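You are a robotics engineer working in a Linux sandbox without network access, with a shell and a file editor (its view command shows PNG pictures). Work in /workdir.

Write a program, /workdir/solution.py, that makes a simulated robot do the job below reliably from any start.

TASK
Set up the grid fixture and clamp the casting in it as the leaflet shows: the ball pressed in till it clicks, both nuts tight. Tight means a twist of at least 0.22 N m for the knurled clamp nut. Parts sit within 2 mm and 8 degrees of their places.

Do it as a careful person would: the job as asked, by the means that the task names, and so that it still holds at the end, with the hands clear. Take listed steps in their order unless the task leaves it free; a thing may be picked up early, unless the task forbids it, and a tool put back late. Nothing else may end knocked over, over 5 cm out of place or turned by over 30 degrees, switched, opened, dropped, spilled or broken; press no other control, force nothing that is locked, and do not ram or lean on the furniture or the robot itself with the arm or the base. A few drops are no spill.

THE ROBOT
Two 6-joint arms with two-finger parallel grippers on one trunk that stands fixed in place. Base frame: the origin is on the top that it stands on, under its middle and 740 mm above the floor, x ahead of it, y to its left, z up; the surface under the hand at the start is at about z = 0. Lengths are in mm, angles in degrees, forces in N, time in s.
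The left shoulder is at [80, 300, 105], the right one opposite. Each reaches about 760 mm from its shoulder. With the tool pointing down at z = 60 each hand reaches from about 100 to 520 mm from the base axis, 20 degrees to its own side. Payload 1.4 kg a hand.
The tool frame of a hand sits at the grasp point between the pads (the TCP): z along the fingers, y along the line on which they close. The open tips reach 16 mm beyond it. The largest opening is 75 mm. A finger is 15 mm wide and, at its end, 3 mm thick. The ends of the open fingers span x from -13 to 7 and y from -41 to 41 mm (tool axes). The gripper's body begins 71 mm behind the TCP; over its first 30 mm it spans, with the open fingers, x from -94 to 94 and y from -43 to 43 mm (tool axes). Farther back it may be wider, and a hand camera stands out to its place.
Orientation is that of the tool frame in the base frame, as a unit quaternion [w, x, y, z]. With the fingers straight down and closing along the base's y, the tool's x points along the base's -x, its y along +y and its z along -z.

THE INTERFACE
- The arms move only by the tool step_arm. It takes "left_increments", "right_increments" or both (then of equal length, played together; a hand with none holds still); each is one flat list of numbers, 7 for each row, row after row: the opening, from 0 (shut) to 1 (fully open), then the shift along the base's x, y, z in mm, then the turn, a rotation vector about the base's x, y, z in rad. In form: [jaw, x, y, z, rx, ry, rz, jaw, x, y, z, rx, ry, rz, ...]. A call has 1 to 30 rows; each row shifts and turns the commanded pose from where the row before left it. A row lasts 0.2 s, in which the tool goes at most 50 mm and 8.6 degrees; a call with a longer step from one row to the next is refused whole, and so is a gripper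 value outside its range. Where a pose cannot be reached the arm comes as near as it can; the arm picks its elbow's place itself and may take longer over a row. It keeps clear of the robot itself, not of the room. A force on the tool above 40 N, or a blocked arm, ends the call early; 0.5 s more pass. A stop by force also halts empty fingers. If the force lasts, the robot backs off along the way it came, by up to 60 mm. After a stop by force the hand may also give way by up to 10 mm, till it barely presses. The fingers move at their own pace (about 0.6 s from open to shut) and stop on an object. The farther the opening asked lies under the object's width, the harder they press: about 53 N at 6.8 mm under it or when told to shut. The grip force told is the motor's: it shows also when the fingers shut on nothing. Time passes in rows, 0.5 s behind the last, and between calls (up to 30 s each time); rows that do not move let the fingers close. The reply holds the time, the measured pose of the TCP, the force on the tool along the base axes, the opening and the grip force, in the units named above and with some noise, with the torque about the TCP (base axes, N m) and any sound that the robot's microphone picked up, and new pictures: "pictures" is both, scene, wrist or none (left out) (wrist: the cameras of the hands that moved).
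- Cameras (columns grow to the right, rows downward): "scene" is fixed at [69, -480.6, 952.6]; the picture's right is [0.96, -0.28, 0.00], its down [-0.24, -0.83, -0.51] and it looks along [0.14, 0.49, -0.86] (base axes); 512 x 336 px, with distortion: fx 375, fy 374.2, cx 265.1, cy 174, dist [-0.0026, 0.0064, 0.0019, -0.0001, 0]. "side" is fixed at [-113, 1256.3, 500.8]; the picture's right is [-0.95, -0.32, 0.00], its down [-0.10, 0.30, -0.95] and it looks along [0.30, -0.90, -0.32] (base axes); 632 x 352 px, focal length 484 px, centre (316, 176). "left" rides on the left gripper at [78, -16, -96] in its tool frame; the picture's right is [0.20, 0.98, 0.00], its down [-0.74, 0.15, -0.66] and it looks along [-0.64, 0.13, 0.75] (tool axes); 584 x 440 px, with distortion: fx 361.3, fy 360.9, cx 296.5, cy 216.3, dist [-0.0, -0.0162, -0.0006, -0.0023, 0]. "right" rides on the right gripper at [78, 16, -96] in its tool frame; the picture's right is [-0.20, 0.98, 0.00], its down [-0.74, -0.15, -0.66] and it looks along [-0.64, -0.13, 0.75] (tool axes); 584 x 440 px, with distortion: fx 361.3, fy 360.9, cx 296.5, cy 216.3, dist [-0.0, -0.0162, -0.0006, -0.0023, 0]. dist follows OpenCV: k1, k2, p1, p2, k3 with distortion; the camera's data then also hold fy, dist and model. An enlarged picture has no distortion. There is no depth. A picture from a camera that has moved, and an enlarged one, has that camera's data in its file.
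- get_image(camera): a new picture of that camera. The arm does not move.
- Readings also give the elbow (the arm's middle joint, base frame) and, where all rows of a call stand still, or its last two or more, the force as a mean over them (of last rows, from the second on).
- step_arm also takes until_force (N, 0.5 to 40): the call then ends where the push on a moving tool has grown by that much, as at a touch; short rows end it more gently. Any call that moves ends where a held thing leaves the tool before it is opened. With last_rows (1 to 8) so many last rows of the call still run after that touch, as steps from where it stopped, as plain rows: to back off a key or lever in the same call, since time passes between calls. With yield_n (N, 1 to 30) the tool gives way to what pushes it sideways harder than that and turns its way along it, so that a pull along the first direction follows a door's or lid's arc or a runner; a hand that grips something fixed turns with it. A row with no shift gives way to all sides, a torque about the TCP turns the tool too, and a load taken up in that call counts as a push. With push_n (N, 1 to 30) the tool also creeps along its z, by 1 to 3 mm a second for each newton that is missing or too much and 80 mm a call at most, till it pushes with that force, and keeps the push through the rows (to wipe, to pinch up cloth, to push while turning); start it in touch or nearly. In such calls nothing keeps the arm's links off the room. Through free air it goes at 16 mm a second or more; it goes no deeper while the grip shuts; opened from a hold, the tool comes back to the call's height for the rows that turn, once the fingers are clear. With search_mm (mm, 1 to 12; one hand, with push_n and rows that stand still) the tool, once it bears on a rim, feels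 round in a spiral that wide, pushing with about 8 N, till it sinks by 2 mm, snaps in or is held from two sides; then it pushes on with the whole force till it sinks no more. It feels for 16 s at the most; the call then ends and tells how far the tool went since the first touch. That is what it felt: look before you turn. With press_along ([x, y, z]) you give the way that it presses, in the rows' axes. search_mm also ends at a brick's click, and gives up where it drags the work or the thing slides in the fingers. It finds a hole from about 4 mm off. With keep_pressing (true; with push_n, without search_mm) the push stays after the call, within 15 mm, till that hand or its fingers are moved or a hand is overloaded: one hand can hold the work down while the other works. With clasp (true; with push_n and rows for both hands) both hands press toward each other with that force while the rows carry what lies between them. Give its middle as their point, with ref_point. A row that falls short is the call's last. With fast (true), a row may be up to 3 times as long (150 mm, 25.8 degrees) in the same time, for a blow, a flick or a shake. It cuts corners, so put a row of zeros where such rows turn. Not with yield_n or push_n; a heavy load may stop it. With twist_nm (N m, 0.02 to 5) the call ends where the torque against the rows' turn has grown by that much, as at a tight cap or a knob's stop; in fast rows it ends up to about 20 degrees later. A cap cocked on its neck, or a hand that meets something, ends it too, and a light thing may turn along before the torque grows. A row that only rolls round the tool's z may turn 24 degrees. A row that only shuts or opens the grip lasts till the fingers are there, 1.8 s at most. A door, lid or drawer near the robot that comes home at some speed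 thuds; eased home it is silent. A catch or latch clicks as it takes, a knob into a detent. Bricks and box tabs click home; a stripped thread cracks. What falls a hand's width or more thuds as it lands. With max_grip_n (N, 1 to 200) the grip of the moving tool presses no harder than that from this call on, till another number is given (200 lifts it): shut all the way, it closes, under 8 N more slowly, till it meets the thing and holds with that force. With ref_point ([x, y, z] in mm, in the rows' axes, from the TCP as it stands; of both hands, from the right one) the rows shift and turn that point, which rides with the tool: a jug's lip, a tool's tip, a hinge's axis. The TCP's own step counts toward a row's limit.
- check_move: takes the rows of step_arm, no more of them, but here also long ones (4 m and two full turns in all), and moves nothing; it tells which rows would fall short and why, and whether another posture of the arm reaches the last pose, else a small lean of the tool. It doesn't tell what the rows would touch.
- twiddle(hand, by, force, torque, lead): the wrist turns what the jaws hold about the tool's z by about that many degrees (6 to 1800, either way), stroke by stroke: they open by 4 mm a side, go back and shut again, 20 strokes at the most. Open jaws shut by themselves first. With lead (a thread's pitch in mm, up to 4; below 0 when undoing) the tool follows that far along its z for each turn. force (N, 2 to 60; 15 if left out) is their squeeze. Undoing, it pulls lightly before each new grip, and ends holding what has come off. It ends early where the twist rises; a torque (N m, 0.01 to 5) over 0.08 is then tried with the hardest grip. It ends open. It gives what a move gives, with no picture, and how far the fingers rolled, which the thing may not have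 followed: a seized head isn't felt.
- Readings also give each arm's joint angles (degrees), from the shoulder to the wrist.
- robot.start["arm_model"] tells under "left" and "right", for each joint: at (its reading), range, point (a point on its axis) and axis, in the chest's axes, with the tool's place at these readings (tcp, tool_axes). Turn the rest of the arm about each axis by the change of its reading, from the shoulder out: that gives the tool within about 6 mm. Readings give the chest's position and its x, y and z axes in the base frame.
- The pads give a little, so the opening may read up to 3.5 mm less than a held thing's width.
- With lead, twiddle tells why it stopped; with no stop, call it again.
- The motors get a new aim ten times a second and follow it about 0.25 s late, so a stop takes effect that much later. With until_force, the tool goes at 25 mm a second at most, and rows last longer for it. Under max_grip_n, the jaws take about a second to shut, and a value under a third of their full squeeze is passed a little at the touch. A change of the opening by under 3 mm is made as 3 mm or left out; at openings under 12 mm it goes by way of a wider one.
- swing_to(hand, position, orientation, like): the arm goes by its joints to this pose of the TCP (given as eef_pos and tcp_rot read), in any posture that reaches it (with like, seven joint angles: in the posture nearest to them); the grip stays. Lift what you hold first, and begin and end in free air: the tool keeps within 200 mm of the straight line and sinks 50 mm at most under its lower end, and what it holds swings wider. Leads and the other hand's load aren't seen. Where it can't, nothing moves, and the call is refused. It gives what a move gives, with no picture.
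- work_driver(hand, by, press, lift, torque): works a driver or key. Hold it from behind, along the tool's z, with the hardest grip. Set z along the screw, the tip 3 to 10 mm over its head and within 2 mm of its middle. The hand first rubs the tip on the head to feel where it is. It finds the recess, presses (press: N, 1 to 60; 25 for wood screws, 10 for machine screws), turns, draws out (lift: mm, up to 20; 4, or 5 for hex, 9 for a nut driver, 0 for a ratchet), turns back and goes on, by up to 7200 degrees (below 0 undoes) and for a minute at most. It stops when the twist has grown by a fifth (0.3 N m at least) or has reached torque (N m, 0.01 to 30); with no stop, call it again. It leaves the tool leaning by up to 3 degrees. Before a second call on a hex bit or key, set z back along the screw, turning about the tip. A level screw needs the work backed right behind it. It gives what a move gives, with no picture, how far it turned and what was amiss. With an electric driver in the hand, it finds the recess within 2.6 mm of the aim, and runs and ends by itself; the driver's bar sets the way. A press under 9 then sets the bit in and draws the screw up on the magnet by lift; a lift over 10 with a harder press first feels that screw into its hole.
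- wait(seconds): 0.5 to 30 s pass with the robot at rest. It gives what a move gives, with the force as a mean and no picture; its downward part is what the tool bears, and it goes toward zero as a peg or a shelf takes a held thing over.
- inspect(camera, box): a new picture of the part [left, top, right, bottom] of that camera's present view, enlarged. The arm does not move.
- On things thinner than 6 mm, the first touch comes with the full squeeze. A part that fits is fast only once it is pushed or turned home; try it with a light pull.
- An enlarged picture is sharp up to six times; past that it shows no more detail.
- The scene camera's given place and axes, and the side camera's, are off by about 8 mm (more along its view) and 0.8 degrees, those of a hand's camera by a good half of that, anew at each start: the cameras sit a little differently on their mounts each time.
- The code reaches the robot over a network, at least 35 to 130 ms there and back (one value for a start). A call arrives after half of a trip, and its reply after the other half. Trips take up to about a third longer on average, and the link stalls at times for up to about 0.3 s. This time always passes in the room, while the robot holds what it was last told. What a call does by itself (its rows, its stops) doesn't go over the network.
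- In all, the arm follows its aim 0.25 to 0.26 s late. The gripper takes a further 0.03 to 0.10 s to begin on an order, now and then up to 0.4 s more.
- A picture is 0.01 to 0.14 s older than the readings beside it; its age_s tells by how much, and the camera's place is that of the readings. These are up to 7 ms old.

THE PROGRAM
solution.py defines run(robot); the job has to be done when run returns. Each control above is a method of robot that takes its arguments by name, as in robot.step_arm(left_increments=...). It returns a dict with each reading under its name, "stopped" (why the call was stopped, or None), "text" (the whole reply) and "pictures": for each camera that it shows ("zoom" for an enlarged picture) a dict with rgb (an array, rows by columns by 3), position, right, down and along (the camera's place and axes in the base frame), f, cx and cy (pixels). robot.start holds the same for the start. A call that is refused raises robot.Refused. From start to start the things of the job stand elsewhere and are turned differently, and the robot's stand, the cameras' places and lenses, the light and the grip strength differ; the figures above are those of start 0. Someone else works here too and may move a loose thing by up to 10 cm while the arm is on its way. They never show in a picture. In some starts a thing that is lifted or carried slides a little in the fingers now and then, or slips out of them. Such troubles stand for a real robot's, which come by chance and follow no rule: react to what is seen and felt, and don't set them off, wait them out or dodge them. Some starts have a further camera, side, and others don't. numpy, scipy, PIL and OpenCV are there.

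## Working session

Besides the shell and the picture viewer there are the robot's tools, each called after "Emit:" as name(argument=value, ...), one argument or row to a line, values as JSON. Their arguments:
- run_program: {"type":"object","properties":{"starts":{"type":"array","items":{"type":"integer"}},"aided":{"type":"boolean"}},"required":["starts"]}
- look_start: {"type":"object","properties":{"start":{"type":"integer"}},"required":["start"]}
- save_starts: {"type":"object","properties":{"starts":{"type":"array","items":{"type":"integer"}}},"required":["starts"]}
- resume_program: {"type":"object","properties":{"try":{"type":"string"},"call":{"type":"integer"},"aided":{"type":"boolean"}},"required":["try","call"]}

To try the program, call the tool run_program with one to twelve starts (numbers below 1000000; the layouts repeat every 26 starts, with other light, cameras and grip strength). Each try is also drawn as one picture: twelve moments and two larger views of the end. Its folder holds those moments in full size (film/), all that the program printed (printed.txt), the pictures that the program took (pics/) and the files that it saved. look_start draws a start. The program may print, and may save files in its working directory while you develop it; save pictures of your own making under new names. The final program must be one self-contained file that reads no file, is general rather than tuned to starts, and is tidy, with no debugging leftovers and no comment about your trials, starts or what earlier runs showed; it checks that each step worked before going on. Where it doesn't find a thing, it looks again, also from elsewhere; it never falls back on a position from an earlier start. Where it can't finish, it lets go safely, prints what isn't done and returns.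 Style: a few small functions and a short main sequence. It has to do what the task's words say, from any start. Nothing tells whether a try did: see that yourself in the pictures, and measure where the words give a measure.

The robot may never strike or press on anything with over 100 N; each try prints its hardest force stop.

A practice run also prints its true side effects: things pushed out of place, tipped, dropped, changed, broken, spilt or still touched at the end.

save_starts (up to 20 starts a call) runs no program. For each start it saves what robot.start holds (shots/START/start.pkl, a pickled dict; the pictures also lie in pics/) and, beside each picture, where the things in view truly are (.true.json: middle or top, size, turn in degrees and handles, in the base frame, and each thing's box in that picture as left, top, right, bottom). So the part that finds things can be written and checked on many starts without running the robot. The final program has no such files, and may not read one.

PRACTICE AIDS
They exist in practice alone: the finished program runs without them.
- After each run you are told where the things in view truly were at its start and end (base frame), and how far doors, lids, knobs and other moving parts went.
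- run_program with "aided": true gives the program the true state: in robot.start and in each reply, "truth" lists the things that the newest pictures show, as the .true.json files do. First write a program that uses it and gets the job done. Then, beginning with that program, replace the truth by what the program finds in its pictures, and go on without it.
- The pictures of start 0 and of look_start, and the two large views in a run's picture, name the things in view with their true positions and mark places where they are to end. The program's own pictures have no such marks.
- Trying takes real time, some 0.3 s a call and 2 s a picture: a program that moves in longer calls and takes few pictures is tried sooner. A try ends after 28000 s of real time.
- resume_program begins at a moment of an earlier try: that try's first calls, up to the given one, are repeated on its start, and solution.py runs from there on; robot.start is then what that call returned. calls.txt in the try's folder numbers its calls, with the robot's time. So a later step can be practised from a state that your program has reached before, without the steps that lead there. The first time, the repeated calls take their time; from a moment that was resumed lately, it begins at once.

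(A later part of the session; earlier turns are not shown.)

View /workdir/pics/m.png

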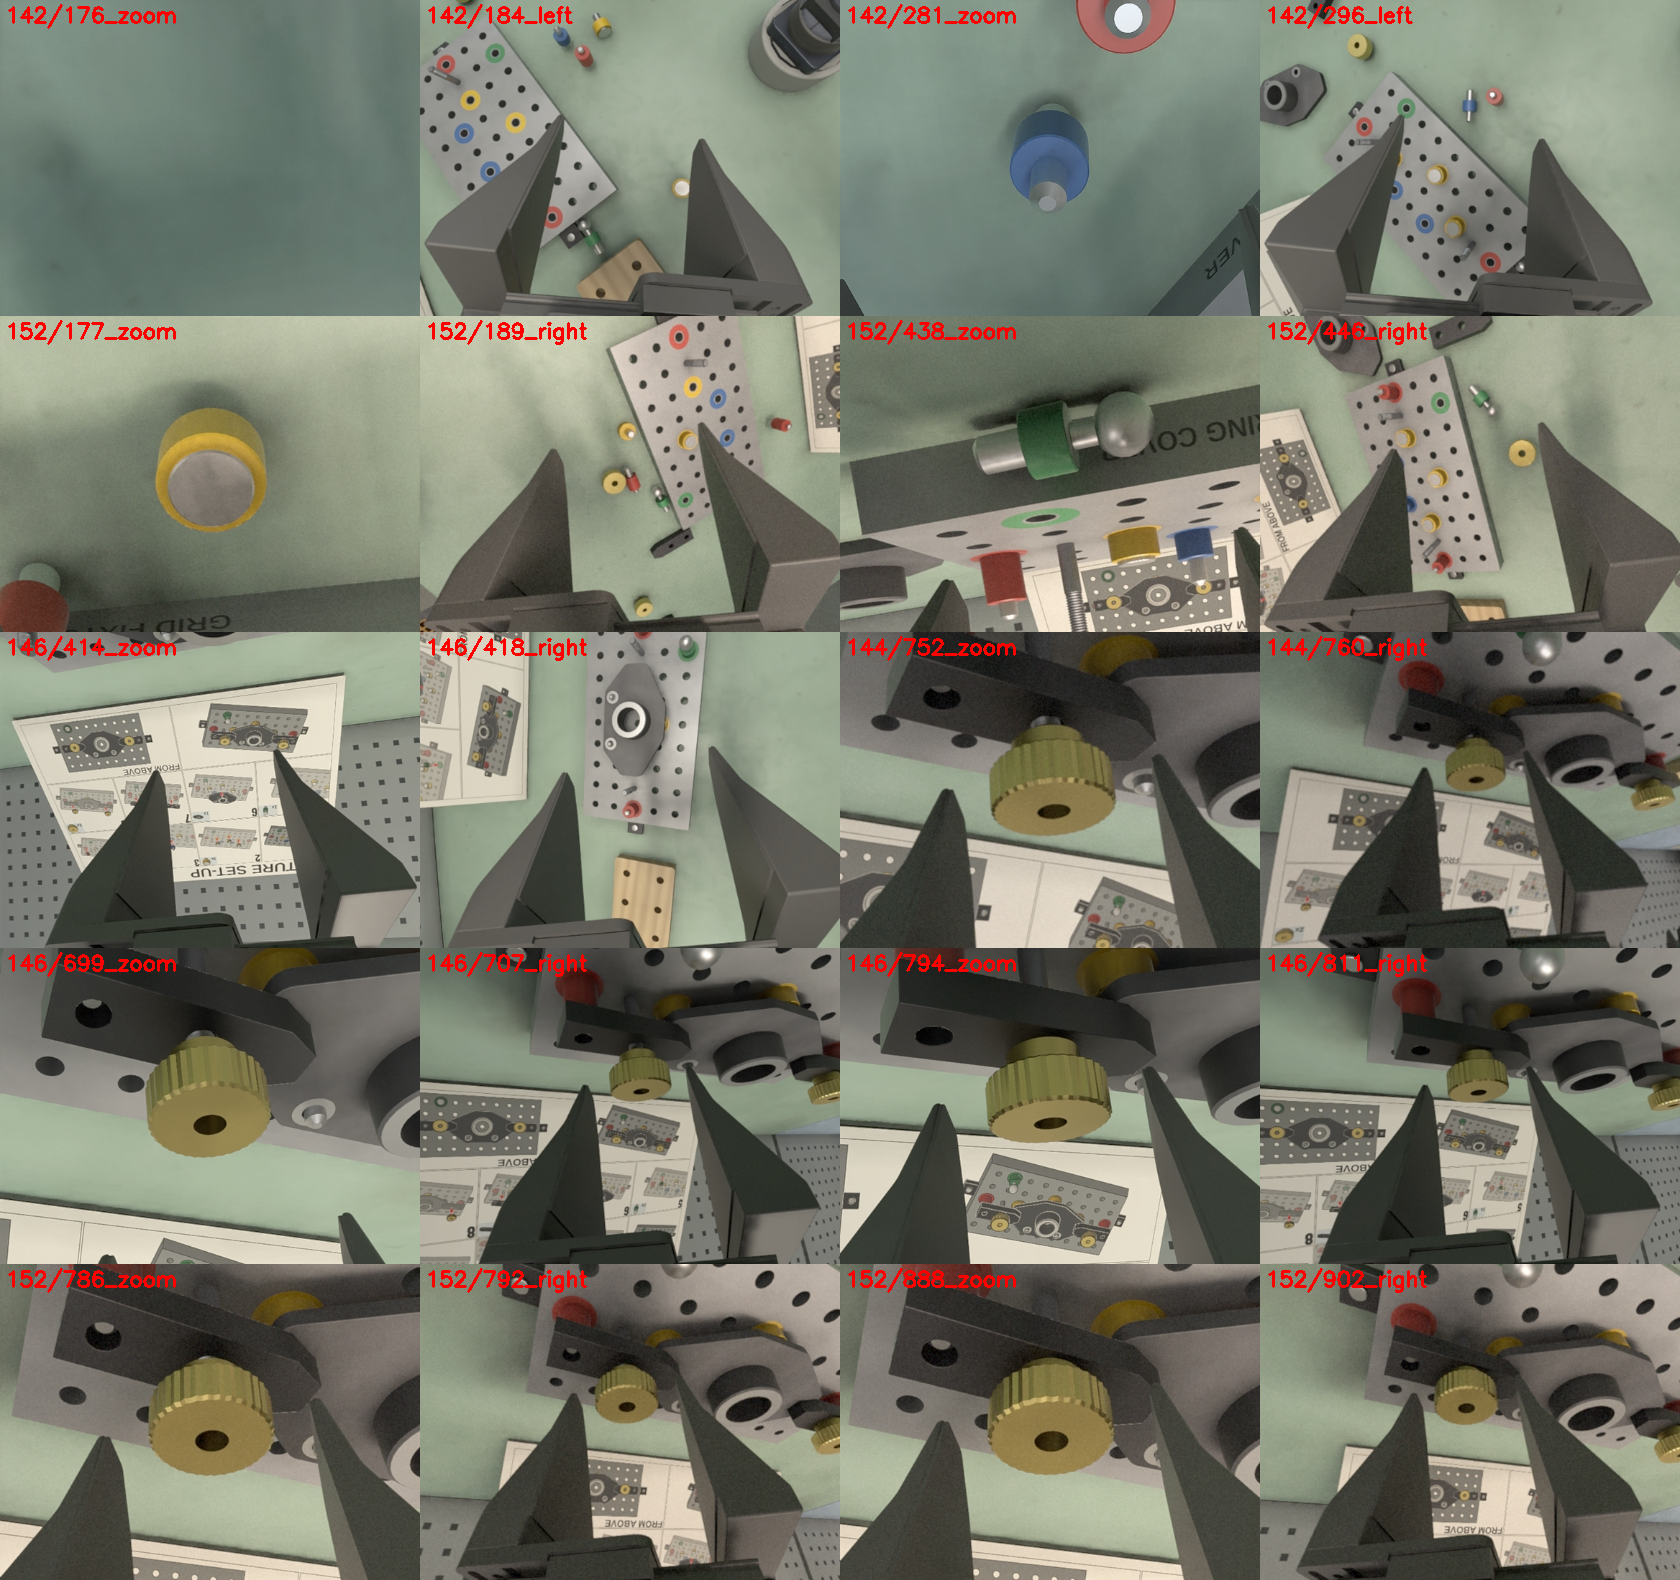

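```bash
cd /workdir && python3 - <<'E'
import cv2,numpy as np
d='/workdir/runs/060_start152/pics/'
def g(n,b=None):
    im=cv2.imread(d+n+'.png')
    if b: im=im[b[1]:b[3],b[0]:b[2]]
    im=np.uint8(255*(cv2.resize(im,(500,376),interpolation=cv2.INTER_CUBIC)/255.)**.7);cv2.putText(im,n,(5,22),0,.7,(0,0,255),2);return im
cv2.imwrite('pics/m.png',np.vstack([np.hstack([g('176_right'),g('189_right',(220,140,380,270)),g('228_zoom')]),np.hstack([g('342_zoom'),g('373_zoom'),g('454_zoom')])]))
E
md5sum solution.py dev/final_v15.py runs/060_start163/solution.py
```

```text
08b57c074dc9790c3dc58fbc160a3fcc  solution.py
08b57c074dc9790c3dc58fbc160a3fcc  dev/final_v15.py
08b57c074dc9790c3dc58fbc160a3fcc  runs/060_start163/solution.py
```

View /workdir/pics/m.png

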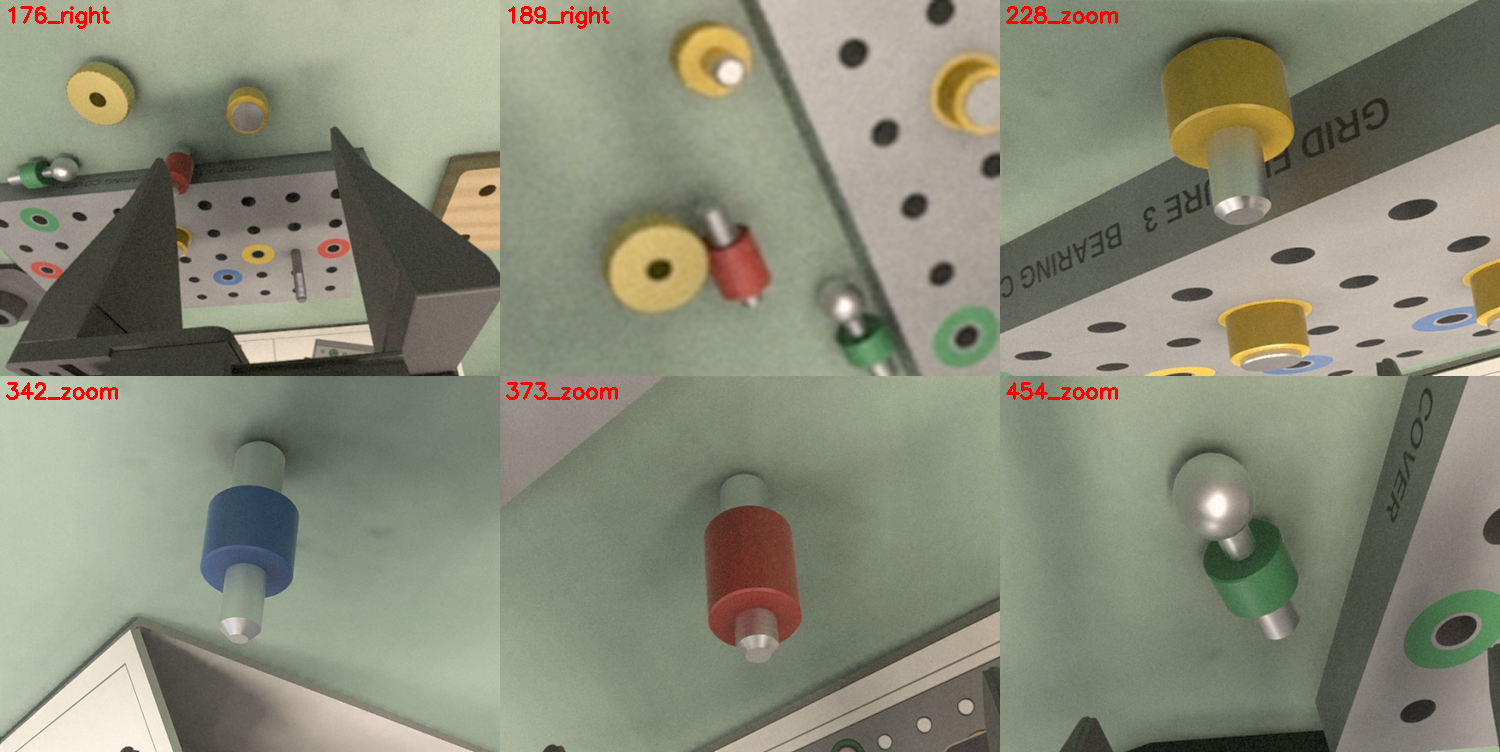

